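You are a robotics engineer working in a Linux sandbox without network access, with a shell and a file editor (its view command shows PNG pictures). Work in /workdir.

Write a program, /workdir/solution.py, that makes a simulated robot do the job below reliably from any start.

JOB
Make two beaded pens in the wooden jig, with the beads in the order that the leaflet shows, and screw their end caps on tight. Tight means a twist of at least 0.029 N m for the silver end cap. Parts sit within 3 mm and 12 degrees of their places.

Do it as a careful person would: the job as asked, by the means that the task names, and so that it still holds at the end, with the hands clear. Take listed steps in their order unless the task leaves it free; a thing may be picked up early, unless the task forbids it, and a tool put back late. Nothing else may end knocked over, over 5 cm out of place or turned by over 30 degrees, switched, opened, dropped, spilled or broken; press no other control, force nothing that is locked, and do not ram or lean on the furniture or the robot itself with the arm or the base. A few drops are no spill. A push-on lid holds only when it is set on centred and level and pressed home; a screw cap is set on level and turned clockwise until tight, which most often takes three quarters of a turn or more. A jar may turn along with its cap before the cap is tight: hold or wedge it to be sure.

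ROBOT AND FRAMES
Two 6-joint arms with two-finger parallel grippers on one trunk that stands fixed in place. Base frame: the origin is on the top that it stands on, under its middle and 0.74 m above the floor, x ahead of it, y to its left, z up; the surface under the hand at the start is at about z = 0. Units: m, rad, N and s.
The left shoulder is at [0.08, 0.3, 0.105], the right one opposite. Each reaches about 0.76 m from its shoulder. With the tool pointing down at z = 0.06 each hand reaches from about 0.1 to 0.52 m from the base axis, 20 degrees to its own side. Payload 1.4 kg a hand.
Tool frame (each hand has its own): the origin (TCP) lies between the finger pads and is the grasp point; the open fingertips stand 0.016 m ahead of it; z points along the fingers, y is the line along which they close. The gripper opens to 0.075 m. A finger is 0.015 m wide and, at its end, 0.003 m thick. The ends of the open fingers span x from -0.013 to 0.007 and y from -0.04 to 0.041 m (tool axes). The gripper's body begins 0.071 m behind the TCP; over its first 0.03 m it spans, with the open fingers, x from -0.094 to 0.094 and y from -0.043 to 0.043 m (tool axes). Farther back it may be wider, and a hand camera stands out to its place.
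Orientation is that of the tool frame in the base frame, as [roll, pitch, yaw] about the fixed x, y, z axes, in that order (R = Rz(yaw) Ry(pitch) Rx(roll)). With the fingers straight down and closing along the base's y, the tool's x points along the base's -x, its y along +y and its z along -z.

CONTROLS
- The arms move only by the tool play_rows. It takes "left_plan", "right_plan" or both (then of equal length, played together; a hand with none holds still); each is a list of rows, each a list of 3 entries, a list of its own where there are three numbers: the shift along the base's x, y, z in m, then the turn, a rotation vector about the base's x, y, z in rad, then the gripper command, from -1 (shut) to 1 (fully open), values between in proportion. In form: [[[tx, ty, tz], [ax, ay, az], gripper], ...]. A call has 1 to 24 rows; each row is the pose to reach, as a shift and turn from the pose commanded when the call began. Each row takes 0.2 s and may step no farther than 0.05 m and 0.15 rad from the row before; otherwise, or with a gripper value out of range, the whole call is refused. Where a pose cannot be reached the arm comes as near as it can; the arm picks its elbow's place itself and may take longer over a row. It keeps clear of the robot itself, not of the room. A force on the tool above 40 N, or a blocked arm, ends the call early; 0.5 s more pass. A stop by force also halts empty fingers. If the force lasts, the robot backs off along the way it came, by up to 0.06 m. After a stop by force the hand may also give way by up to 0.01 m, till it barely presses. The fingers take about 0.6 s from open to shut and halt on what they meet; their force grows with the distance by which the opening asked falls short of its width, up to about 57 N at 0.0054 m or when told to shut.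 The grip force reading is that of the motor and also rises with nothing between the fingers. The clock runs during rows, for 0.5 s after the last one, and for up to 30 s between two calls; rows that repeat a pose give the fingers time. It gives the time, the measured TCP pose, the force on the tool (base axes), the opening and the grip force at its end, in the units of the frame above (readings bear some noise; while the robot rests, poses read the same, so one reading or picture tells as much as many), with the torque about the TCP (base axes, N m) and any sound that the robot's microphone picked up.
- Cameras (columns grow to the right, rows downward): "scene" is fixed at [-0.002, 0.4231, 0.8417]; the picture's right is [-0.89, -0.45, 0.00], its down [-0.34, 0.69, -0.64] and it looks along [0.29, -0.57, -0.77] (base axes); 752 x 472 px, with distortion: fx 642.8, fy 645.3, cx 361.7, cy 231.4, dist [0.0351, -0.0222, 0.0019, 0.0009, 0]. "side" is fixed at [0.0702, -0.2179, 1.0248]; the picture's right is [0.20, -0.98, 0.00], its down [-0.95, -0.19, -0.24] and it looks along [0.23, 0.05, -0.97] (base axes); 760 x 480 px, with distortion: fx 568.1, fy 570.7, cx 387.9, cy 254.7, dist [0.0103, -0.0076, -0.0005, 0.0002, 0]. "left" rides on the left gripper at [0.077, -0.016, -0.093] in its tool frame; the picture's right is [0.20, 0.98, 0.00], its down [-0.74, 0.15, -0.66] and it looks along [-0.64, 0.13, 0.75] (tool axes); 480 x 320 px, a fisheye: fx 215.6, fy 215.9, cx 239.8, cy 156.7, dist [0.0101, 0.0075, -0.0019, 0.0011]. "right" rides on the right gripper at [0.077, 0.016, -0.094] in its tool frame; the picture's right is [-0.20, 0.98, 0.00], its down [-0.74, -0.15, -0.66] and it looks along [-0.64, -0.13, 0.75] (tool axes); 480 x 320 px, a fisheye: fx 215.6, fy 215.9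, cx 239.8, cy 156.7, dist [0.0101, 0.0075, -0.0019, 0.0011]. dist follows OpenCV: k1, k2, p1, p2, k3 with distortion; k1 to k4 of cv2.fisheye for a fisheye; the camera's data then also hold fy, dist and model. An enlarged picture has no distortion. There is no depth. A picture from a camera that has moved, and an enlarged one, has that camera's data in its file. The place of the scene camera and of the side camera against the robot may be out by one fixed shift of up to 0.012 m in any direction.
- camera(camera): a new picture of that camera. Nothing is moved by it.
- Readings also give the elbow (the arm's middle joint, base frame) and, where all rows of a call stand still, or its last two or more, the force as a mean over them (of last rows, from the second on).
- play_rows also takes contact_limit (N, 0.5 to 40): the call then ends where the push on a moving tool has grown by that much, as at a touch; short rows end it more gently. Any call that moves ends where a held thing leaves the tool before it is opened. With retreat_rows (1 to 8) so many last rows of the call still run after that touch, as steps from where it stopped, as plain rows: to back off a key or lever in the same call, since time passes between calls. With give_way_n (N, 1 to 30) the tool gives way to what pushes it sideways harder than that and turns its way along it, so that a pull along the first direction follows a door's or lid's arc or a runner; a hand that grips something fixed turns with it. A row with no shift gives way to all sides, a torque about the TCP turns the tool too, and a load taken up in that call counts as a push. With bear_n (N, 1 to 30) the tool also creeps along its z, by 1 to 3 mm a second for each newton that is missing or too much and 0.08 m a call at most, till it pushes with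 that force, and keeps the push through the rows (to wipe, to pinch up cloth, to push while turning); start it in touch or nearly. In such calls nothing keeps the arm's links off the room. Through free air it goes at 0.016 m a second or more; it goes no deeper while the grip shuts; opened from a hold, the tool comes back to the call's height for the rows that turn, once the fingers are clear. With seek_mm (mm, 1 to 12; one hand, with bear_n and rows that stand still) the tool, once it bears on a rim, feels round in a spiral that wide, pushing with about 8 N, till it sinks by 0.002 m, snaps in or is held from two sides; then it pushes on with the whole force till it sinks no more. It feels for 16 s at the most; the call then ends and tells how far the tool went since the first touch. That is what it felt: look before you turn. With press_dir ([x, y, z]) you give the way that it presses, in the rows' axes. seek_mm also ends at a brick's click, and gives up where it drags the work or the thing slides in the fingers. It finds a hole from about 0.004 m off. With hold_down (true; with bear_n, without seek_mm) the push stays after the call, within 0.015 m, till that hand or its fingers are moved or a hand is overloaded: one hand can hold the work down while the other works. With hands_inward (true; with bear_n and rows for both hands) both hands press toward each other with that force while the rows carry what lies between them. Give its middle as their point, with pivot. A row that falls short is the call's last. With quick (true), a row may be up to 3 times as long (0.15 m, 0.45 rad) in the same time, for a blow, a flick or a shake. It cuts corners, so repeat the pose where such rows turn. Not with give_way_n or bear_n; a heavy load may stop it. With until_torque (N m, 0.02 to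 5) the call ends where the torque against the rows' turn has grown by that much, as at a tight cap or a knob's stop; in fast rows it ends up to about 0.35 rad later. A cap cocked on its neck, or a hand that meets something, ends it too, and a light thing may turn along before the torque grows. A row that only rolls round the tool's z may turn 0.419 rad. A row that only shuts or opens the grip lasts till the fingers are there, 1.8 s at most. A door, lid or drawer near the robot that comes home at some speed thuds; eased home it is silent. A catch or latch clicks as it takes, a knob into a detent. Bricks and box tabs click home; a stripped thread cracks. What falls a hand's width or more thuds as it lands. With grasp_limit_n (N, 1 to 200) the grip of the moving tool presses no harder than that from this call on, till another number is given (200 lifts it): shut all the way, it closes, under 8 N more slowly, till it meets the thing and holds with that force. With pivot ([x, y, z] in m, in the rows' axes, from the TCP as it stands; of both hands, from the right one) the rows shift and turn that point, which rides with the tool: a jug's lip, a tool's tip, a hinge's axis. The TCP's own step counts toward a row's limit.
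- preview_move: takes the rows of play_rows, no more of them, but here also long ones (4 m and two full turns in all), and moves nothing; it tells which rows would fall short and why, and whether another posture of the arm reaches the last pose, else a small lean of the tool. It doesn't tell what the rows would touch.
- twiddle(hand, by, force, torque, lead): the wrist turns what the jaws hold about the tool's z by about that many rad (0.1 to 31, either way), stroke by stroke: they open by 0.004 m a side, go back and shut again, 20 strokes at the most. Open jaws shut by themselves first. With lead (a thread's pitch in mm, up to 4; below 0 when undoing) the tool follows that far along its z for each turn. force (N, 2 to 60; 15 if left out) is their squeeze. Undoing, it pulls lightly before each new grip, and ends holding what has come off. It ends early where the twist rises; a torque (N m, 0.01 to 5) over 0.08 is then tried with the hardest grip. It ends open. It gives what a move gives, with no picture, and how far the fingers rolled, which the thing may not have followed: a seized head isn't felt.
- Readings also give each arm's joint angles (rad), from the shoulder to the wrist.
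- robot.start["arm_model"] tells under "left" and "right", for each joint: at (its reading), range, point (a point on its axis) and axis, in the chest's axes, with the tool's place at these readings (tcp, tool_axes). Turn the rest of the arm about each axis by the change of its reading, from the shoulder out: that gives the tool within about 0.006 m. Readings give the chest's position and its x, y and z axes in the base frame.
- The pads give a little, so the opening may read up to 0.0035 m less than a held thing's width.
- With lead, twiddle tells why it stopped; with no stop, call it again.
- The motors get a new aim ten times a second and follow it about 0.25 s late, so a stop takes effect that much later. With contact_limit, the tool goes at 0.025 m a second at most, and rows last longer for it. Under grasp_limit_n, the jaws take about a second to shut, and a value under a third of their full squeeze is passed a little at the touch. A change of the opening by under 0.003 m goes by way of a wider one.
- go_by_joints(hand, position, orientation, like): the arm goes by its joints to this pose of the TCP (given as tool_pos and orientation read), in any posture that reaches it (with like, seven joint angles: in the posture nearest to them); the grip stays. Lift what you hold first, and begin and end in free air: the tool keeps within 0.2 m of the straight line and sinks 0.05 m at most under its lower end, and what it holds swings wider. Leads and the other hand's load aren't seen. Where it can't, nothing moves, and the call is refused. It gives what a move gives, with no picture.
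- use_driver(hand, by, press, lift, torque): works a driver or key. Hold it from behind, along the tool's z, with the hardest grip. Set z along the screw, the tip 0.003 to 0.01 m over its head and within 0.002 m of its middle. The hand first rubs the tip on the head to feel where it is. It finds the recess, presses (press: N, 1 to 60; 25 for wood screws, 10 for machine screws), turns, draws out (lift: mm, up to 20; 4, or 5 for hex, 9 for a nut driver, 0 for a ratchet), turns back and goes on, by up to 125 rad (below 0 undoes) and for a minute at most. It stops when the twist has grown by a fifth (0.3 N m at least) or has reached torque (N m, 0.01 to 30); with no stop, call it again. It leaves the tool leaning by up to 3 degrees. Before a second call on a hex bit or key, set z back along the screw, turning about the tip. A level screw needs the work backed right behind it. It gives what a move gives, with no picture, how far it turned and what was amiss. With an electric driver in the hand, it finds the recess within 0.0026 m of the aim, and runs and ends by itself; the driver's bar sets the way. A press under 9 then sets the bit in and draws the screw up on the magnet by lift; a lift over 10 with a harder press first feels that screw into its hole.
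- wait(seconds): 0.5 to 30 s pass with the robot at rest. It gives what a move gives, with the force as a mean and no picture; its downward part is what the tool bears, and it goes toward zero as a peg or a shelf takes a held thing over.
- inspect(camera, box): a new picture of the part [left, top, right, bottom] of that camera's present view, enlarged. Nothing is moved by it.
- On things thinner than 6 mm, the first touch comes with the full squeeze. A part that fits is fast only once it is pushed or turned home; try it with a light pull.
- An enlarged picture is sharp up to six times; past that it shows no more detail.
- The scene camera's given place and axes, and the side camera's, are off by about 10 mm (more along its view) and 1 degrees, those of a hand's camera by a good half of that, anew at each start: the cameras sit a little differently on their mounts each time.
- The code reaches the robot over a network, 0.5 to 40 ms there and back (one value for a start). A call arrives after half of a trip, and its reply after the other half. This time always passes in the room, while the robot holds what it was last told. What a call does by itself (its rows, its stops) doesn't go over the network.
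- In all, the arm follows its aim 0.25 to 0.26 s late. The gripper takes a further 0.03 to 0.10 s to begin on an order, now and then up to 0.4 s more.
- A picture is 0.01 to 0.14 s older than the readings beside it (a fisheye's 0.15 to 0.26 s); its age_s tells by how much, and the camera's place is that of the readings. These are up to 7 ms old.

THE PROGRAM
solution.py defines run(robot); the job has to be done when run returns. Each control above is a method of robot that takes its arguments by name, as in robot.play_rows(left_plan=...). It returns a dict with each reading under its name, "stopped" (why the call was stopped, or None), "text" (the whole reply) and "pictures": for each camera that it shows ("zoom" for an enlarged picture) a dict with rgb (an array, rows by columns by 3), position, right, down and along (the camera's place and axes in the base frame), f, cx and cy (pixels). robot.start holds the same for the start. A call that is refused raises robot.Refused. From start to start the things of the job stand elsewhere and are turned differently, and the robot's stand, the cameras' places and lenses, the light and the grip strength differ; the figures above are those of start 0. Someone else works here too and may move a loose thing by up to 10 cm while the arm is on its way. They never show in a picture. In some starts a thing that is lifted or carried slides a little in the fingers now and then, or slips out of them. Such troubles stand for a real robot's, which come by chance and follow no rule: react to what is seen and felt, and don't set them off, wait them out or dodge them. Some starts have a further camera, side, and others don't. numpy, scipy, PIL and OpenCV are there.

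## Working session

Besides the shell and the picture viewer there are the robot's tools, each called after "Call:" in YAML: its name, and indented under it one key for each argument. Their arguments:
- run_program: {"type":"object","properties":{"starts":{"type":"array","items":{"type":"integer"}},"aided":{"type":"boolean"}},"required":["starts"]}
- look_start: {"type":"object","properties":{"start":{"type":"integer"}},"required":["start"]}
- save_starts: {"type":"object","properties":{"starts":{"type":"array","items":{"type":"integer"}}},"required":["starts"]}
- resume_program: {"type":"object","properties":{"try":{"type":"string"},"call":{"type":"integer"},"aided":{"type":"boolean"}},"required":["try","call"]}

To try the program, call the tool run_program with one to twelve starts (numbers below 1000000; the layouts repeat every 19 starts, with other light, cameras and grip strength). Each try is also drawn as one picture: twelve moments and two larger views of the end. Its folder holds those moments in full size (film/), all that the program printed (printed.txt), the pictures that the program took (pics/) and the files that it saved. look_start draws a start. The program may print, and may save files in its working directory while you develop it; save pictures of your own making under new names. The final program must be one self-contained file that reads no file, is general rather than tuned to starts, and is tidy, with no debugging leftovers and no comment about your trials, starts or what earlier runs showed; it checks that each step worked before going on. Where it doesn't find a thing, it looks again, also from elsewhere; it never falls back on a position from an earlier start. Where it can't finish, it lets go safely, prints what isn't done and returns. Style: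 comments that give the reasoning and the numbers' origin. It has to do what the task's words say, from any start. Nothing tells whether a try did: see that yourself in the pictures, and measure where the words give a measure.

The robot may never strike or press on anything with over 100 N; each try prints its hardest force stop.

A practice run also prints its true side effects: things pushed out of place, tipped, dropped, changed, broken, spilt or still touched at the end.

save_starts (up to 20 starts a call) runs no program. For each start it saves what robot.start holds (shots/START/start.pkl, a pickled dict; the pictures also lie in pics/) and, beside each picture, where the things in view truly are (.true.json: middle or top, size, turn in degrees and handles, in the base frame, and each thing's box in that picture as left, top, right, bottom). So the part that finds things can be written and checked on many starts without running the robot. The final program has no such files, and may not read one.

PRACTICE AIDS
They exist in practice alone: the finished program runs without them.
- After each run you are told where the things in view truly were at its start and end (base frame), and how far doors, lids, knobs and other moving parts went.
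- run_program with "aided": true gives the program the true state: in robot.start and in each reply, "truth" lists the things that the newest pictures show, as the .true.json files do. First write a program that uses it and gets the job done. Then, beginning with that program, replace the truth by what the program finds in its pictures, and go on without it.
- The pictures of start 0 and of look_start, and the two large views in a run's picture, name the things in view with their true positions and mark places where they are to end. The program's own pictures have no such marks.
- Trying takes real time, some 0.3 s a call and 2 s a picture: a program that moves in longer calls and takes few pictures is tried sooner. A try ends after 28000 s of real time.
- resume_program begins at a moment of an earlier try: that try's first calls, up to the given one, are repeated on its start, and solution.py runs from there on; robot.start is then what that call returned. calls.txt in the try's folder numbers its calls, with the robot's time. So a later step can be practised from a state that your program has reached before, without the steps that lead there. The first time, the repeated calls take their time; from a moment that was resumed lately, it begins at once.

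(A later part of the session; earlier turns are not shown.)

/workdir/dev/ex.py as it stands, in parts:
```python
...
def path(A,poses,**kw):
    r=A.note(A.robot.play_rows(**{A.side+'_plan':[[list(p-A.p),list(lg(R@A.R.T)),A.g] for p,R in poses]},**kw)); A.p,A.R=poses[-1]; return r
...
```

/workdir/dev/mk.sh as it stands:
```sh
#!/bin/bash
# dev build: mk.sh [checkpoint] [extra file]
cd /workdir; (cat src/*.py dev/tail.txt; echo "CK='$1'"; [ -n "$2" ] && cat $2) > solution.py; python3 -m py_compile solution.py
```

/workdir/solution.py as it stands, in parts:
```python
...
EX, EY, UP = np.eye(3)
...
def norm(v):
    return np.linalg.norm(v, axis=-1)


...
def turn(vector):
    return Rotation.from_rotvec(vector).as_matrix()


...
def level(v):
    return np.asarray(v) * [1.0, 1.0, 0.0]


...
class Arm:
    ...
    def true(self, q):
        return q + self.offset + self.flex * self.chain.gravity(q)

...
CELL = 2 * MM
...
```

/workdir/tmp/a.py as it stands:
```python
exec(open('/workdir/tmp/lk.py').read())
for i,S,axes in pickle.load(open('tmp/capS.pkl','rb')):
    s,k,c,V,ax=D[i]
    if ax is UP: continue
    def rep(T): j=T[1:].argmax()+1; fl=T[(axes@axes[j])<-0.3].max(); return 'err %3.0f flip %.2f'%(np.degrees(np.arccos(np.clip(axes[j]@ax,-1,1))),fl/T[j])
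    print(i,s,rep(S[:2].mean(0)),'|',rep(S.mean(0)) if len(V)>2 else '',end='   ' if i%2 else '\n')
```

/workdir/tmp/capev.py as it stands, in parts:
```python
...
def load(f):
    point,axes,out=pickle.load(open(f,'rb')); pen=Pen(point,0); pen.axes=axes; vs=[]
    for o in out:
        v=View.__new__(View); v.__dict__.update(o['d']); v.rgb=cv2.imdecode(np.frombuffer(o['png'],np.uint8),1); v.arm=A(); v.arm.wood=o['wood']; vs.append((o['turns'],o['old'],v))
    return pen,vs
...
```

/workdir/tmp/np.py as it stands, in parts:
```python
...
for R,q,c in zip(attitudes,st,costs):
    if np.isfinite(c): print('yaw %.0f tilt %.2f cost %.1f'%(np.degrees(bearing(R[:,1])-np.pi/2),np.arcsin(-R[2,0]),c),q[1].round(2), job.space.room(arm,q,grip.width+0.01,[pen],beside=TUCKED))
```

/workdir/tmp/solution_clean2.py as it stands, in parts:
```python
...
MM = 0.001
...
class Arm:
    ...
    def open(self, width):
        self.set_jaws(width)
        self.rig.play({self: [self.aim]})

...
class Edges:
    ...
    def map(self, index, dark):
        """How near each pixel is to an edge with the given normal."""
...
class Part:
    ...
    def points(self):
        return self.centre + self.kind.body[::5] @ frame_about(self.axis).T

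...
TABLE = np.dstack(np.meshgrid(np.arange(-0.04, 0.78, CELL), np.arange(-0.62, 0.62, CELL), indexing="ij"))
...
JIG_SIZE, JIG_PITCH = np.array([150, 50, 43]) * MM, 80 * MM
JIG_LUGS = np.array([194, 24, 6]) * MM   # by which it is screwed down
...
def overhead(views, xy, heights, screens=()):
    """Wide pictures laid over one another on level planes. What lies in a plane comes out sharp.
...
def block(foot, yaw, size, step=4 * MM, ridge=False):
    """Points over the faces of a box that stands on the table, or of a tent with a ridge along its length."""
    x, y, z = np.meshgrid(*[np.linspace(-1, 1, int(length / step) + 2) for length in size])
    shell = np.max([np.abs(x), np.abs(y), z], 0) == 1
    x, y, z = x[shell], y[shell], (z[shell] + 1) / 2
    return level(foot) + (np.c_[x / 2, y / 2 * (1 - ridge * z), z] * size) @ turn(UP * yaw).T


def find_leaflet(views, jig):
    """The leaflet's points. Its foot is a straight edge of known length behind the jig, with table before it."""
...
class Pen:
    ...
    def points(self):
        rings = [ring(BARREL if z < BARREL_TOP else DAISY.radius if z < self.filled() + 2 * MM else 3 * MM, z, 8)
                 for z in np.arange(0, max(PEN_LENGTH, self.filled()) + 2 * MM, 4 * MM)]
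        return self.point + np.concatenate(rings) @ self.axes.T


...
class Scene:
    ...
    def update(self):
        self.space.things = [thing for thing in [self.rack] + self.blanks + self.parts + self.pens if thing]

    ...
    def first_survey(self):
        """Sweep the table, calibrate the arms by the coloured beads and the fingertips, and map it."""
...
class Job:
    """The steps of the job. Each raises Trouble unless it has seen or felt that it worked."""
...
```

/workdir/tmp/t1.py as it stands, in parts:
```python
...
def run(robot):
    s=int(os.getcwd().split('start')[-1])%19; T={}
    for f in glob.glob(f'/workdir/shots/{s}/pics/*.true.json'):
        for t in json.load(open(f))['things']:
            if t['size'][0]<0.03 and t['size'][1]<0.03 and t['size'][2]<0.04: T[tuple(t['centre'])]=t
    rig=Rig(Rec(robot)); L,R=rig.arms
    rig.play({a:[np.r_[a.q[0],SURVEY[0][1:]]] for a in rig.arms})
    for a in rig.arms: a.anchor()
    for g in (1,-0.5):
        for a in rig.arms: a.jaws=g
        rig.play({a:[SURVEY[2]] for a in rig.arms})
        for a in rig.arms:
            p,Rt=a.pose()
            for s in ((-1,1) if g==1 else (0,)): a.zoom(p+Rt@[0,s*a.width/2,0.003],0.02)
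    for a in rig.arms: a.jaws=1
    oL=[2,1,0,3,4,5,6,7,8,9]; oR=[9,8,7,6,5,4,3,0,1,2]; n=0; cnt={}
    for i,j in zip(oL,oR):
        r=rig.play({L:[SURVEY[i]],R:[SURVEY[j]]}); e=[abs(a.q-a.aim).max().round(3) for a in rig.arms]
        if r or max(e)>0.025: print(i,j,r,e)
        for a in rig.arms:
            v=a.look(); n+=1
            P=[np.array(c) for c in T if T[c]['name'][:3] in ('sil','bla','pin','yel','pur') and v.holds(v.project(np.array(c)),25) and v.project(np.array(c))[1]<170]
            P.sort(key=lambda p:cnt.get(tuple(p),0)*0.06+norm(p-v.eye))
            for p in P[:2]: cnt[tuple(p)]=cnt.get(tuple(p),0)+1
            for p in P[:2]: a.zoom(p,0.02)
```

View /workdir/tmp/m.png

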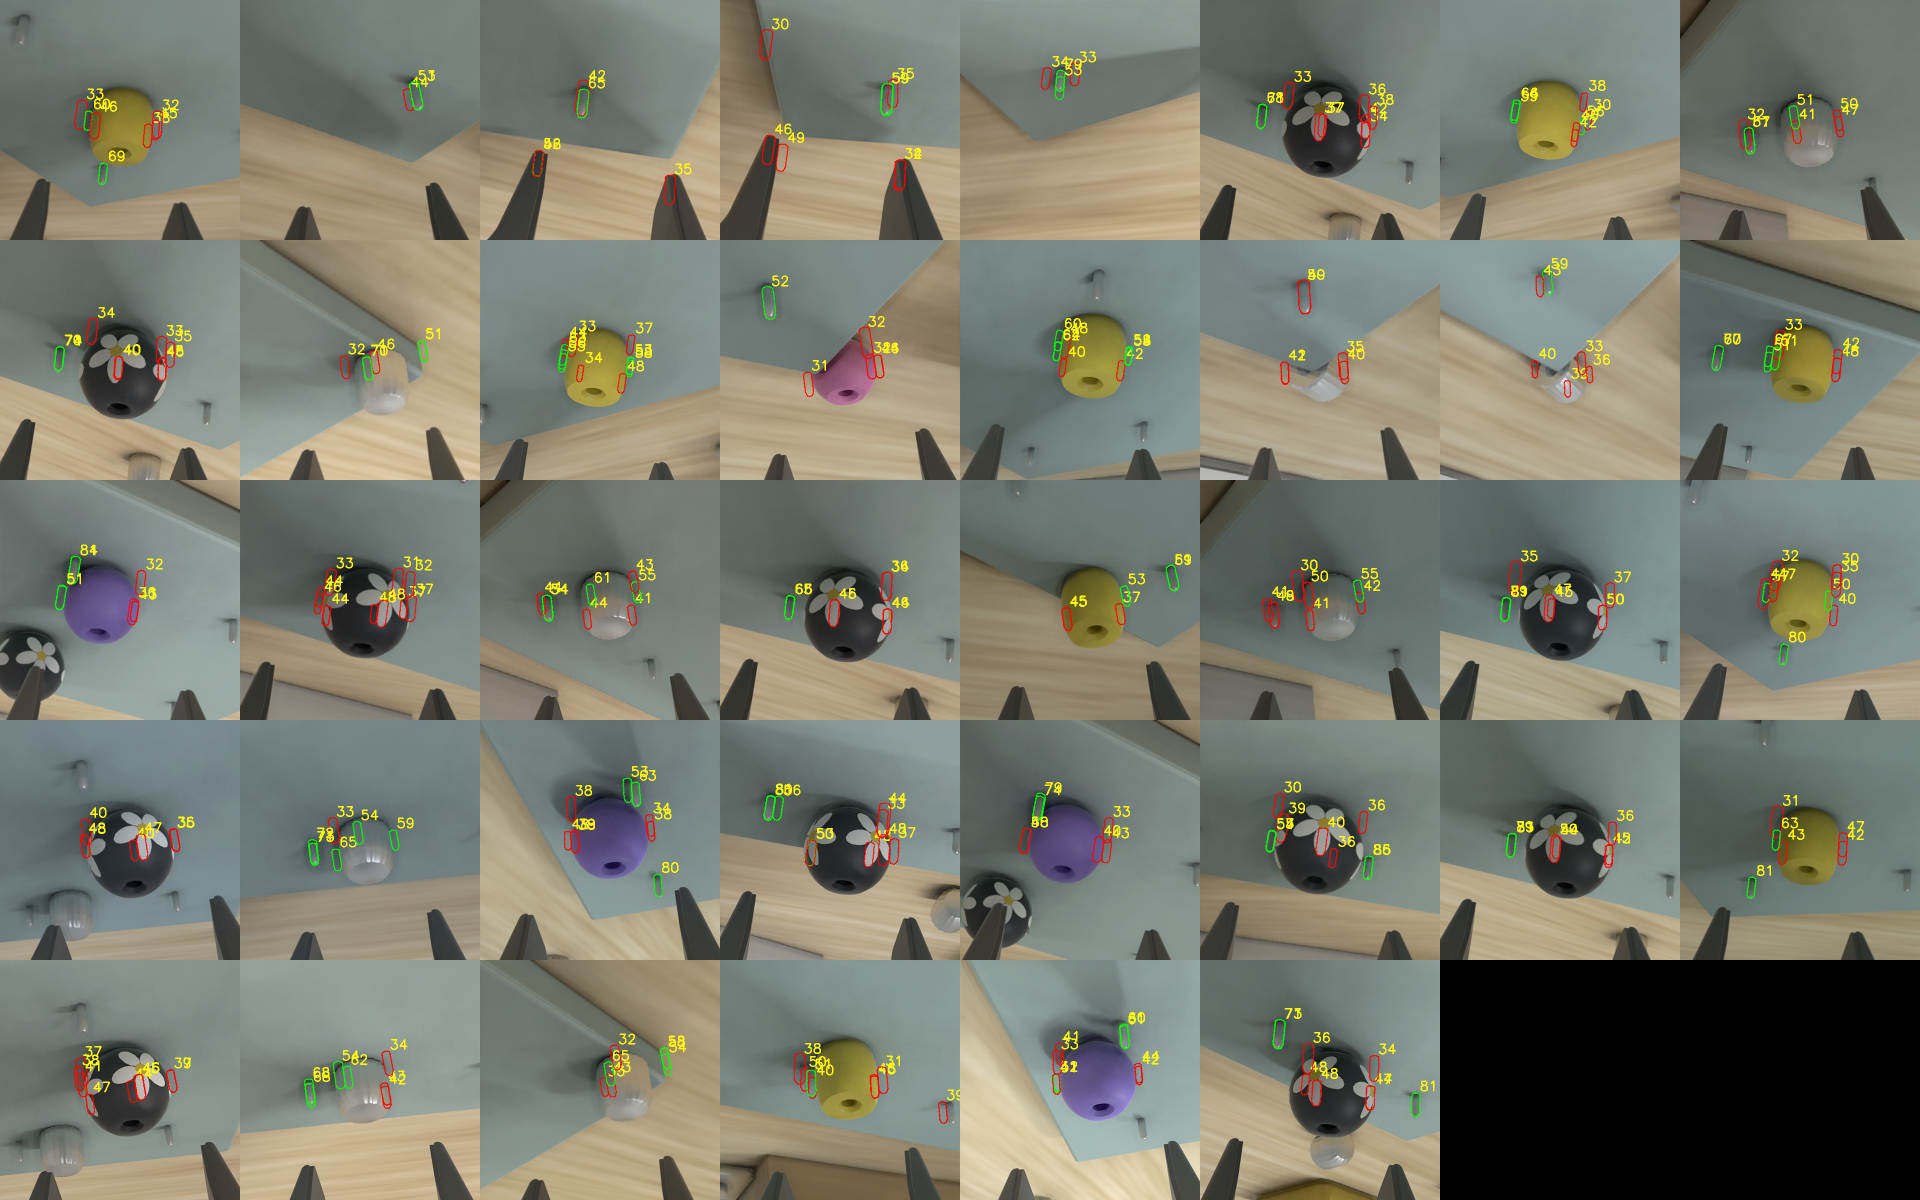

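```bash
cd /workdir && cat dev/off.py dev/rec.py; cat tmp/e.py | head -40; ls -la runs/065_start229 | head -20; ls runs/065_start229/pics | sed -n 1,60p | tr '\n' ' '; for d in runs/0[56]*; do [ -f $d/log.pkl ] && echo -n "$d:$(du -m $d/log.pkl | cut -f1) "; done
```

```text
"""offline replay: off.py RUN [ck number]"""
import sys,os,glob; sys.path[:0]=['/workdir/dev','/workdir']
os.system('rm -f /workdir/tmp/fit/*')
import solution as S
from rec import *
run=sys.argv[1]; r=Rec(None,run); ck=None
base=int(open(f'/workdir/runs/{run}/log.txt').readline().split('/')[0]); S.CK=''
if len(sys.argv)>2:
    ck=f'{run}/ck{int(sys.argv[2]):04d}.pkl'; r.n=int(sys.argv[2])-base
S.run(r,ck)
"""dev only: record / replay of robot calls"""
import pickle,glob,os,cv2,numpy as np
class Refused(Exception): pass
def pack(r):
    if isinstance(r,str) or not r.get('pictures'): return r
    return dict(r,pictures={k:dict(p,rgb=cv2.imencode('.png',p['rgb'])[1].tobytes()) for k,p in r['pictures'].items()})
def unpack(r):
    if isinstance(r,str) or not r.get('pictures'): return r
    return dict(r,pictures={k:dict(p,rgb=cv2.imdecode(np.frombuffer(p['rgb'],np.uint8),1) if isinstance(p['rgb'],bytes) else p['rgb']) for k,p in r['pictures'].items()})
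class Rec:
    def __init__(s,robot,run=None,upto=0):
        s.robot=robot; s.t=0; s.n=0; s.old=[]; s.upto=upto; s.f=None; s.k=0
        s.Refused=robot.Refused if robot else Refused
        if run:
            s.old=read(run,False); s.start=unpack(s.old.pop(0))
        else: s.start=robot.start
        if robot: s.put(pack(s.start))
    def put(s,x):
        if s.f is None or s.f.tell()>30e6: s.f=open('log%02d.pkl'%s.k,'wb'); s.k+=1
        pickle.dump(x,s.f); s.f.flush()
    def __getattr__(s,name):
        def call(**kw):
            n=s.n
            if s.old and (n<s.upto or not s.robot):
                if n>=len(s.old): raise EOFError('log ends')
                nm,k0,p=s.old[n]; r=unpack(p)
                if nm!=name: raise EOFError(f'replay diverged at {n}: {nm} vs {name}')
            else:
                try: r=getattr(s.robot,name)(**kw)
                except s.Refused as e: r=str(e)
                p=pack(r)
            s.n+=1
            if s.robot: s.put((name,kw,p))
            if isinstance(r,str): raise s.Refused(r)
            s.t=r.get('time',s.t)
            return r
        return call
def read(run,full=True):
    out=[]
    for fn in sorted(glob.glob(f'/workdir/runs/{run}/log*.pkl')):
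        f=open(fn,'rb')
        while True:
            try: out.append(pickle.load(f))
            except (EOFError,pickle.UnpicklingError): break
    return [unpack(out[0])]+[(n,k,unpack(r)) for n,k,r in out[1:]] if full else out
import sys; sys.path.insert(0,'tmp')
from a import *
K={'pur':PURPLE,'bla':DAISY,'yel':YELLOW,'pin':PINK,'sil':CAP}
ims=[]
for r in RUNS:
    rig,V,W,P,FV,cal=calib(r,False); T=truth(int(r.split('start')[1])); t0=time.time()
    for a in rig.arms:
        m=np.any([bare(v.tint()) for v in W if v.arm is a],0).astype(np.uint8)
        a.clear=cv2.erode(cv2.morphologyEx(m,cv2.MORPH_OPEN,np.ones((5,5))),np.ones((5,5)),borderValue=0).astype(np.float32)
    H=find_holes(W); B=best_pair(find_barrels(W),RACK_PITCH); jig=np.r_[np.mean(H,0),0]; lf=find_leaflet(W,jig)
    S=[lf[lf[:,2]>0.015][::7],block(jig,bearing(H[1]-H[0]),JIG_SIZE),block(np.r_[np.mean(B,0),0],bearing(B[1]-B[0]),RACK_SIZE)]
    low,high=overhead(W,TABLE,[0.007,0.017],S); F=find_parts(low,high,jig)
    C=find_clutter(W,low,[lf,*S[1:]]+[[[*p,0]] for k in F for s,p in F[k][:2]],S)
    print(int(r.split('start')[1])%19,'%.1fs'%(time.time()-t0),len(C),end='')
    def err(p,n): return min(norm(np.array(t['centre'][:2])-p) for t in T if t['name'].startswith(n) and 'rack' not in t['name'])*1000
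    for n,k in K.items(): print('  ',n,*['%.2f'%(s) if err(p,n)<15 else '%.2f(%d,%d)'%(s,*p*1000) for s,p in F[k][:(4 if k is CAP else 3)]],end='')
    print()
    im=np.zeros(TABLE[::2,::2].shape[:2],np.float32); A=np.concatenate([C,lf,*S[1:]]); ij=np.clip(((A[:,:2]-TABLE[0,0])/0.004).round().astype(int),0,np.array(im.shape)-1); np.maximum.at(im,tuple(ij.T),A[:,2])
    ims.append(cv2.resize(cv2.applyColorMap(np.clip(im*2000,0,255).astype(np.uint8),cv2.COLORMAP_JET)[::-1,::-1,::-1],None,fx=1.5,fy=1.5,interpolation=cv2.INTER_NEAREST))
show(ims[:6],3)
total 335668
drwxr-xr-x   5 agent agent     4096 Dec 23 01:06 .
drwxr-xr-x 177 agent agent     4096 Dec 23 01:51 ..
-rw-r--r--   1 agent agent    17231 Jan  1  1970 calls.txt
-rw-r--r--   1 agent agent 10966491 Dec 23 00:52 ck0063.pkl
-rw-r--r--   1 agent agent 10966488 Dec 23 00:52 ck0073.pkl
-rw-r--r--   1 agent agent 10966489 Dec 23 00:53 ck0106.pkl
-rw-r--r--   1 agent agent 10966486 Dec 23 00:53 ck0115.pkl
-rw-r--r--   1 agent agent 10966487 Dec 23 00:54 ck0148.pkl
-rw-r--r--   1 agent agent 10966600 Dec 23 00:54 ck0159.pkl
-rw-r--r--   1 agent agent 10966371 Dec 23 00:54 ck0190.pkl
-rw-r--r--   1 agent agent 10966481 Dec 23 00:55 ck0201.pkl
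-rw-r--r--   1 agent agent 10966255 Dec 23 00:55 ck0225.pkl
-rw-r--r--   1 agent agent 10966365 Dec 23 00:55 ck0236.pkl
-rw-r--r--   1 agent agent 10966139 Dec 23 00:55 ck0260.pkl
-rw-r--r--   1 agent agent 10966249 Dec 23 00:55 ck0271.pkl
-rw-r--r--   1 agent agent 10966023 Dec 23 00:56 ck0294.pkl
-rw-r--r--   1 agent agent 10966133 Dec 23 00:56 ck0305.pkl
-rw-r--r--   1 agent agent 10965906 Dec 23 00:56 ck0341.pkl
-rw-r--r--   1 agent agent 10966016 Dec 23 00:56 ck0352.pkl
000_left.json 000_left.png 000_right.json 000_right.png 000_scene.json 000_scene.png 000_side.json 000_side.png 007_zoom.json 007_zoom.png 008_zoom.json 008_zoom.png 011_zoom.json 011_zoom.png 012_zoom.json 012_zoom.png 016_zoom.json 016_zoom.png 017_zoom.json 017_zoom.png 018_zoom.json 018_zoom.png 019_zoom.json 019_zoom.png 022_zoom.json 022_zoom.png 023_zoom.json 023_zoom.png 024_zoom.json 024_zoom.png 025_zoom.json 025_zoom.png 029_left.json 029_left.png 030_right.json 030_right.png 033_left.json 033_left.png 034_right.json 034_right.png 038_left.json 038_left.png 039_right.json 039_right.png 042_left.json 042_left.png 043_right.json 043_right.png 047_left.json 047_left.png 048_right.json 048_right.png 051_left.json 051_left.png 052_right.json 052_right.png 056_left.json 056_left.png 057_right.json 057_right.png 
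```

```bash
cd /workdir && dev/mk.sh && cp solution.py tmp/soldev.py && cp tmp/solution_clean2.py solution.py && cat > tmp/bd0.py <<'E'
import sys,glob,pickle,numpy as np
sys.path[:0]=['/workdir/tmp','/workdir/dev']
import soldev as S
from soldev import *
def one(d):
    ck=sorted(glob.glob(d+'/ck*.pkl'))
    if not ck: return None
    try: job=S.Up(open(ck[0],'rb')).load()
    except Exception as e: return None
    sc=job.scene; seen={}
    def walk(o,depth=0):
        if id(o) in seen or depth>7 or isinstance(o,(np.ndarray,str,float,int)): return
        seen[id(o)]=o
        for x in (o.values() if isinstance(o,dict) else o if isinstance(o,(list,tuple)) else getattr(o,'__dict__',{}).values()): walk(x,depth+1)
    walk(sc.calibration)
    views=[v for v in seen.values() if isinstance(v,View) and v.fisheye is not None and v is not v.arm.wide]
    jig=np.mean(sc.holes,0); leaflet=find_leaflet(views,jig)
    blocks=[np.r_[block(jig,sc.yaw,JIG_SIZE),block(jig,sc.yaw,JIG_LUGS)]]+[t.points() for t in sc.blanks+[sc.rack] if t]
    screens=[leaflet[leaflet[:,2]>0.015][::7]]+blocks
    low,high=overhead(views,TABLE,[7*MM,17*MM],screens)
    return dict(d=d,n=len(views),low={k:low[k] for k in('board','bare','seen')},parts=[(p.kind.name,p.centre) for p in sc.parts])
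if __name__=='__main__':
    from multiprocessing import Pool
    ds=sum([sorted(glob.glob(f'runs/{r}_*')) for r in('055','060','061','064','065')],[])
    with Pool(4) as p: r=[x for x in p.map(one,ds) if x]
    pickle.dump(r,open('tmp/bd.pkl','wb')); print([(x['d'][5:],x['n']) for x in r])
E
time python3 tmp/bd0.py 2>&1 | tail -5
```

```text
/workdir/tmp/bd0.py:8: DeprecationWarning: Pickle, copy, and deepcopy support will be removed from itertools in Python 3.14.
  try: job=S.Up(open(ck[0],'rb')).load()
/workdir/tmp/bd0.py:8: DeprecationWarning: Pickle, copy, and deepcopy support will be removed from itertools in Python 3.14.
  try: job=S.Up(open(ck[0],'rb')).load()
[('055_start202', 0), ('055_start204', 0), ('055_start205', 0), ('055_start206', 0), ('055_start207', 0), ('055_start208', 0), ('060_start209', 0), ('060_start210', 0), ('060_start211', 0), ('060_start212', 0), ('060_start213', 0), ('060_start214', 0), ('061_start215', 0), ('061_start216', 0), ('061_start217', 0), ('061_start218', 0), ('061_start219', 0), ('061_start220', 0), ('061_start221', 0), ('064_start222', 0), ('064_start223', 0), ('064_start224', 0), ('064_start225', 0), ('064_start226', 0), ('064_start227', 0), ('065_start229', 0), ('065_start239', 0), ('065_start242', 0), ('065_start243', 0), ('065_start244', 0), ('065_start246', 0)]
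real	0m8.770s
user	0m10.708s
sys	0m3.291s
```

```bash
cd /workdir && cat > tmp/bd0.py <<'E'
import sys,glob,pickle,numpy as np,os
os.environ['OMP_NUM_THREADS']='1'
sys.path[:0]=['/workdir/tmp','/workdir/dev']
import soldev as S
from soldev import *
S.QUIET=1; S.log=lambda *a:None
def one(d):
    try:
        r=Rec(None,d[5:]); S.ROB[0]=r; r.base=0; job=Job(r); sc=job.scene; got={}
        fp=S.find_parts
        def hook(low,high,*a): got.update(low=low,high=high); return fp(low,high,*a)
        S.find_parts=hook
        sc.first_survey(); S.find_parts=fp
    except Exception as e:
        print(d,repr(e)); return None
    return dict(d=d,low={k:got['low'][k] for k in('board','bare','seen')},parts=[(p.kind.name,p.centre) for p in sc.parts])
if __name__=='__main__':
    from multiprocessing import Pool
    ds=sum([sorted(glob.glob(f'runs/{r}_*')) for r in('055','060','061','064','065')],[])
    with Pool(3,maxtasksperchild=1) as p: r=[x for x in p.map(one,ds,1) if x]
    pickle.dump(r,open('tmp/bd.pkl','wb')); print([(x['d'][5:]) for x in r])
E
time python3 tmp/bd0.py 2>&1 | tail -12
```

```text
['055_start202', '055_start204', '055_start205', '055_start206', '055_start207', '055_start208', '060_start209', '060_start210', '060_start211', '060_start212', '060_start213', '060_start214', '061_start215', '061_start216', '061_start217', '061_start218', '061_start219', '061_start220', '061_start221', '064_start222', '064_start223', '064_start224', '064_start225', '064_start226', '064_start227', '065_start229', '065_start239', '065_start242', '065_start243', '065_start244', '065_start246']
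real	3m37.701s
user	6m2.612s
sys	0m29.821s
```

```bash
cd /workdir && cat > tmp/bd1.py <<'E'
import sys,glob,pickle,json,time,numpy as np
sys.path[:0]=['/workdir']
from solution import *
BOARD_SIZE=np.array([140,110])*MM
PINS=np.array(list(itertools.product(np.arange(-2,3)*23*MM,(-30*MM,30*MM),[0])))
def find_board(board,spot):
    index=np.round((spot[:2]-TABLE[0,0])/CELL).astype(int)
    crop=tuple(slice(max(i-95,0),i+95) for i in index)
    cells,xy,tried=np.dstack(np.mgrid[-50:51,-50:51])*CELL,TABLE[crop],[]
    for yaw in np.arange(90)*np.pi/90:
        axes=turn(UP*yaw)[:2,:2]
        beyond=(np.abs(cells@axes)-BOARD_SIZE/2).max(-1)
        score=cv2.filter2D(board[crop],-1,np.clip(-beyond/CELL,-1,1)*(np.abs(beyond)<10*MM))
        score*=(np.abs((spot[:2]-xy)@axes)<BOARD_SIZE/2+5*MM).all(-1)
        tried.append((score.max(),yaw,*xy.reshape(-1,2)[score.argmax()]))
    return max(tried)
ims=[]
for x in pickle.load(open('tmp/bd.pkl','rb')):
    s=int(x['d'].split('start')[1])%19; T={}
    for f in sorted(glob.glob(f'shots/{s}/pics/*.true.json')):
        for t in json.load(open(f))['things']: T[(t['name'],tuple(t['centre']))]=t
    B=[t for t in T.values() if 'board' in t['name']]; P=[t for t in T.values() if 'board' not in t['name']]
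    for name,c in x['parts']:
        if c[2]<0.012: continue
        t0=time.time(); sc,yaw,bx,by=find_board(x['low']['board'],c); dt=time.time()-t0
        b=[t for t in B if norm(np.array(t['centre'][:2])-[bx,by])<0.03]; p=min(P,key=lambda t:norm(np.array(t['centre'])-c))
        ep=(c-p['centre'])[:2]*1000
        pins=np.array([bx,by,0])+PINS@turn(UP*yaw).T; d=norm(level(pins-c))
        print(x['d'][5:],s,name[:4],'%.0f %.2fs'%(sc,dt),'yaw %.0f'%(np.degrees(yaw)-180),np.round([bx*1e3,by*1e3]),'part err',np.round(ep,1),*([ 'board err',np.round((np.array([bx,by])-b[0]['centre'][:2])*1000,1),b[0]['yaw']] if b else []),'near',np.round(np.sort(d)[:2]*1000))
        i=np.round((np.array([bx,by])-TABLE[0,0])/CELL).astype(int); im=cv2.resize(np.pad(x['low']['board'],60)[i[0]:i[0]+121,i[1]:i[1]+121],None,fx=2,fy=2); im=cv2.cvtColor((im*200).astype(np.uint8),8)
        px=lambda q:tuple(int(v) for v in np.round((q[:2]-[bx,by])/MM+120.5)[::-1])
        for q in pins: cv2.circle(im,px(q),2,(0,0,255),-1)
        cv2.circle(im,px(c),8,(255,0,0),1)
        cv2.polylines(im,[np.array([px(np.array([bx,by,0])+turn(UP*yaw)@[a*.07,b_*.055,0]) for a,b_ in((1,1),(1,-1),(-1,-1),(-1,1))])],True,(0,255,0))
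        cv2.putText(im,x['d'][-3:]+' L%d'%s,(2,12),0,0.45,(0,255,255),1); ims.append(im)
ims+=[ims[0]*0]*(-len(ims)%7); cv2.imwrite('tmp/m.png',np.vstack([np.hstack(ims[i:i+7]) for i in range(0,len(ims),7)]))
E
python3 tmp/bd1.py
```

```text
055_start204 14 yell 958 0.37s yaw -84 [370.  48.] part err [ 3.3 -4.3] near [19. 24.]
055_start206 16 yell 934 0.35s yaw -98 [372. 242.] part err [2.6 0.8] board err [-1.  0.] -98.0 near [10. 23.]
055_start208 18 purp 951 0.39s yaw -108 [338. 298.] part err [3.5 7.8] board err [0. 1.] -108.0 near [ 8. 17.]
055_start208 18 dais 951 0.37s yaw -108 [338. 298.] part err [2. 1.] board err [0. 1.] -108.0 near [15. 20.]
060_start209 0 yell 923 0.37s yaw -112 [ 216. -306.] part err [ 2.6 -4.8] near [22. 24.]
060_start209 0 end  927 0.35s yaw -88 [306. 110.] part err [ 2. -2.] near [14. 22.]
060_start210 1 dais 972 0.33s yaw -76 [260. 274.] part err [3. 2.] board err [3. 1.] -77.0 near [17. 17.]
060_start211 2 yell 959 0.33s yaw -74 [316. 210.] part err [ 5.  -1.3] board err [1. 0.] -73.0 near [21. 31.]
060_start212 3 dais 925 0.33s yaw -88 [ 356. -272.] part err [ 0. -6.] board err [-2. -6.] -90.0 near [27. 29.]
060_start212 3 end  925 0.34s yaw -88 [ 356. -272.] part err [ 0. -5.] board err [-2. -6.] -90.0 near [10. 13.]
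061_start216 7 yell 943 0.35s yaw -92 [ 254. -128.] part err [2.2 0.2] near [ 9. 17.]
061_start218 9 purp 909 0.35s yaw -100 [288. 182.] part err [4.2 5.4] near [15. 17.]
064_start222 13 dais 888 0.35s yaw -92 [278. 308.] part err [7. 2.] board err [5. 2.] -90.0 near [ 6. 22.]
064_start223 14 yell 967 0.32s yaw -84 [370.  48.] part err [ 2.4 -4.2] near [19. 23.]
064_start225 16 yell 929 0.32s yaw -98 [372. 244.] part err [2.1 2.1] board err [-1.  2.] -98.0 near [11. 22.]
064_start227 18 purp 965 0.34s yaw -108 [340. 300.] part err [3.8 8.2] board err [2. 3.] -108.0 near [ 9. 15.]
064_start227 18 dais 965 0.36s yaw -108 [340. 300.] part err [4. 3.] board err [2. 3.] -108.0 near [15. 20.]
065_start229 1 dais 956 0.34s yaw -76 [258. 274.] part err [3. 2.] board err [1. 1.] -77.0 near [16. 16.]
065_start242 14 yell 958 0.36s yaw -84 [370.  48.] part err [ 2.9 -3.2] near [19. 23.]
065_start244 16 yell 914 0.35s yaw -98 [372. 242.] part err [1.6 1.9] board err [-1.  0.] -98.0 near [11. 24.]
065_start246 18 purp 967 0.35s yaw -108 [338. 298.] part err [3.1 3.5] board err [0. 1.] -108.0 near [12. 13.]
065_start246 18 dais 967 0.35s yaw -108 [338. 298.] part err [2. 1.] board err [0. 1.] -108.0 near [15. 20.]
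```

View /workdir/tmp/m.png

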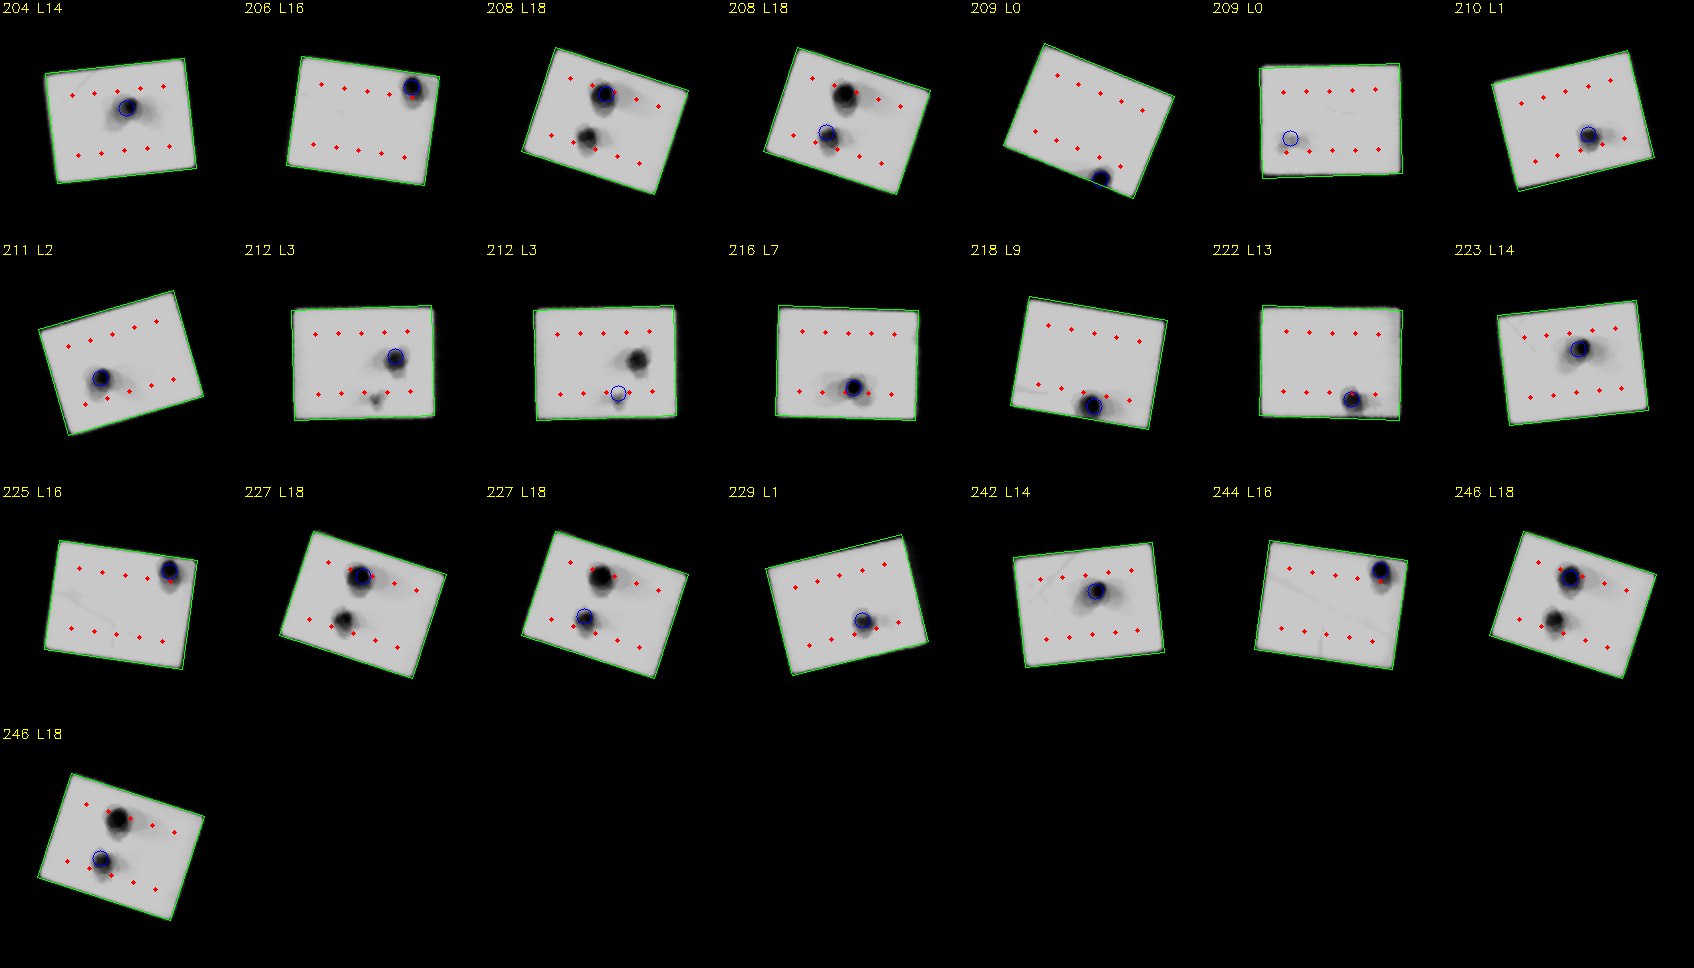

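```bash
cd /workdir && cat > tmp/w.py <<'E'
import re,glob,sys,numpy as np
sys.path[:0]=['/workdir']
import solution as S
K={'purple':S.PURPLE,'daisy':S.DAISY,'yellow':S.YELLOW,'pink':S.PINK,'end':S.CAP}
def arrs(l): return [np.array(list(map(float,a.split()))) for a in re.findall(r'\[([-\d\. ]+)\]',l)]
rows=[]
for d in sorted(sum([glob.glob('runs/%s*'%g) for g in sys.argv[1:]],[])):
    cur=None
    try: L=open(d+'/log.txt').readlines()
    except: continue
    for l in L:
        w=l.split()
        if len(w)<3: continue
        if w[2]=='STEP': cur=dict(k=w[4],d=d[5:],at=w[0]) if w[3]=='fetch_part' else None
        if cur is None: continue
        if w[2]=='pick': cur.update(side=w[-5],tilt=float(w[-2]),yaw=float(w[-3]),c=arrs(l)[0],ax=arrs(l)[1])
        if w[2]=='down': cur['down']=arrs(l)[0]
        if w[2]=='width': cur['w']=float(w[3])*1000-K[cur['k']].radius*2000; rows.append(cur)
for k in K:
    for up in (1,0):
        w=np.array([r['w'] for r in rows if r['k']==k and (r['ax'][2]>990)==up and r['c'][2]<13])
        if len(w): print(k,'upright' if up else 'lying',len(w),np.round(np.percentile(w,[0,5,25,50,75,95,100]),1))
for r in rows:
    if r['c'][2]>=13 or r['w']>0: print(r['d'],r['at'],r['k'],r['c'],'yaw %.2f tilt %.2f'%(r['yaw'],r['tilt']),'down z',r['down'][2],'w %.1f'%r['w'], 'lying' if r['ax'][2]<990 else '')
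E
python3 tmp/w.py 05 06
```

```text
purple upright 93 [-18.   -1.4  -1.   -0.7  -0.4  -0.2   0.1]
daisy upright 82 [-1.7 -1.5 -0.9 -0.3 -0.2  0.   0.1]
daisy lying 2 [-1.1 -1.1 -1.1 -1.  -1.  -1.  -1. ]
yellow upright 80 [-1.3 -1.2 -1.1 -0.8 -0.5 -0.2 -0.1]
pink upright 97 [-1.6 -1.3 -1.  -0.7 -0.5 -0.2 -0.1]
pink lying 2 [-1.3 -1.3 -1.3 -1.2 -1.2 -1.1 -1.1]
end upright 91 [-1.5 -1.3 -1.1 -0.9 -0.8 -0.5 -0.4]
end lying 10 [-12.6  -7.7  -1.5  -1.2  -1.   -0.9  -0.9]
050_start190 344/319s yellow [ 275.  -296.5   17.1] yaw 0.70 tilt 0.45 down z 1.3 w -0.6 
050_start190 443/408s end [324.   70.   16.5] yaw 0.87 tilt 0.55 down z 4.0 w -0.6 
050_start191 223/211s daisy [274.  290.   18.9] yaw 0.52 tilt 0.55 down z 1.6 w -1.7 
050_start194 541/520s end [324.  156.   16.5] yaw 0.87 tilt 0.55 down z 3.2 w -0.7 
050_start197 329/326s yellow [ 279.7 -120.5   17.1] yaw -0.87 tilt 0.55 down z 0.8 w -0.6 
053_start192 216/202s daisy [306.   84.    8.9] yaw -0.70 tilt 0.55 down z 1.7 w 0.1 
053_start192 319/285s yellow [331.1 189.3  17.1] yaw -0.52 tilt 0.55 down z 1.2 w -1.0 
053_start199 181/184s purple [330.7 186.5  17.4] yaw 1.22 tilt 0.55 down z 1.1 w -0.5 
053_start203 220/205s daisy [314.  328.   18.9] yaw 0.00 tilt 0.55 down z 1.4 w -1.5 
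055_start204 268/266s daisy [202.   90.    8.9] yaw 1.22 tilt 0.55 down z 0.8 w 0.1 
055_start204 344/332s yellow [357.3  53.7  17.1] yaw -0.70 tilt 0.55 down z 1.0 w -1.0 
055_start206 330/296s yellow [338.6 290.8  17.1] yaw 0.00 tilt 0.55 down z 1.0 w -1.0 
055_start208 180/179s purple [311.5 299.8  17.4] yaw 0.00 tilt 0.55 down z 1.2 w -1.6 
055_start208 213/208s daisy [350.  278.   18.9] yaw 0.00 tilt 0.55 down z 0.9 w -1.2 
059_start190 330/311s yellow [ 275.  -293.8   17.1] yaw 0.70 tilt 0.55 down z 1.3 w -0.6 
059_start190 437/412s end [324.   72.   16.5] yaw 1.05 tilt 0.55 down z 6.0 w -1.0 
059_start191 206/207s daisy [274.  290.   18.9] yaw 0.35 tilt 0.55 down z 1.1 w -1.6 
059_start191 309/298s daisy [314.  240.   18.9] yaw -0.70 tilt 0.55 down z 1.1 w -1.3 
059_start192 431/398s yellow [331.2 190.5  17.1] yaw -0.52 tilt 0.55 down z 1.0 w -0.7 
060_start209 335/325s yellow [ 274.6 -294.8   17.1] yaw 0.52 tilt 0.45 down z 0.9 w -0.5 
060_start209 455/428s end [324.   70.   16.5] yaw 0.87 tilt 0.55 down z 3.1 w -0.8 
060_start210 211/207s daisy [274.  290.   18.9] yaw 0.35 tilt 0.55 down z 1.5 w -1.6 
060_start211 332/316s yellow [331.  189.7  17.1] yaw -0.52 tilt 0.55 down z 1.1 w -0.7 
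060_start212 246/254s daisy [ 350.  -240.    18.9] yaw 0.17 tilt 0.55 down z 0.5 w -1.2 
060_start212 495/473s end [ 386.  -258.    16.5] yaw 0.17 tilt 0.55 down z 5.7 w -1.6 
061_start216 363/374s yellow [ 279.2 -121.8   17.1] yaw -0.87 tilt 0.55 down z 0.8 w -0.6 
061_start217 182/197s purple [234.8 195.5   7.4] yaw -1.22 tilt 0.55 down z 1.2 w 0.1 
061_start218 182/202s purple [331.2 187.4  17.4] yaw 1.40 tilt 0.55 down z 1.1 w -1.6 
061_start218 260/276s daisy [304.  -24.    8.9] yaw 0.52 tilt 0.55 down z 1.1 w 0.1 
064_start222 224/218s daisy [314.  328.   18.9] yaw 0.00 tilt 0.55 down z 0.9 w -1.0 
064_start223 353/357s yellow [356.4  53.8  17.1] yaw -0.70 tilt 0.55 down z 1.0 w -0.8 
064_start225 233/218s daisy [ 328.  -340.     8.9] yaw -0.17 tilt 0.55 down z 1.8 w 0.1 
064_start225 336/307s yellow [338.1 292.1  17.1] yaw -0.35 tilt 0.55 down z 1.0 w -0.6 
064_start227 177/168s purple [311.8 300.2  17.4] yaw 0.00 tilt 0.55 down z 1.2 w -1.1 
064_start227 211/200s daisy [352.  280.   18.9] yaw -0.35 tilt 0.55 down z 1.4 w -0.3 
065_start229 225/223s daisy [274.  290.   18.9] yaw 0.35 tilt 0.55 down z 1.1 w -0.9 
065_start242 347/347s yellow [356.9  54.8  17.1] yaw 0.70 tilt 0.55 down z 1.4 w -1.2 
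065_start244 434/394s yellow [337.5 292.   17.1] yaw 1.05 tilt 0.55 down z 1.7 w -0.2 
065_start246 179/173s purple [311.1 295.5  17.4] yaw 0.00 tilt 0.55 down z 0.9 w -1.2 
065_start246 235/216s daisy [350.  278.   18.9] yaw 0.00 tilt 0.55 down z 0.9 w -1.0 
```

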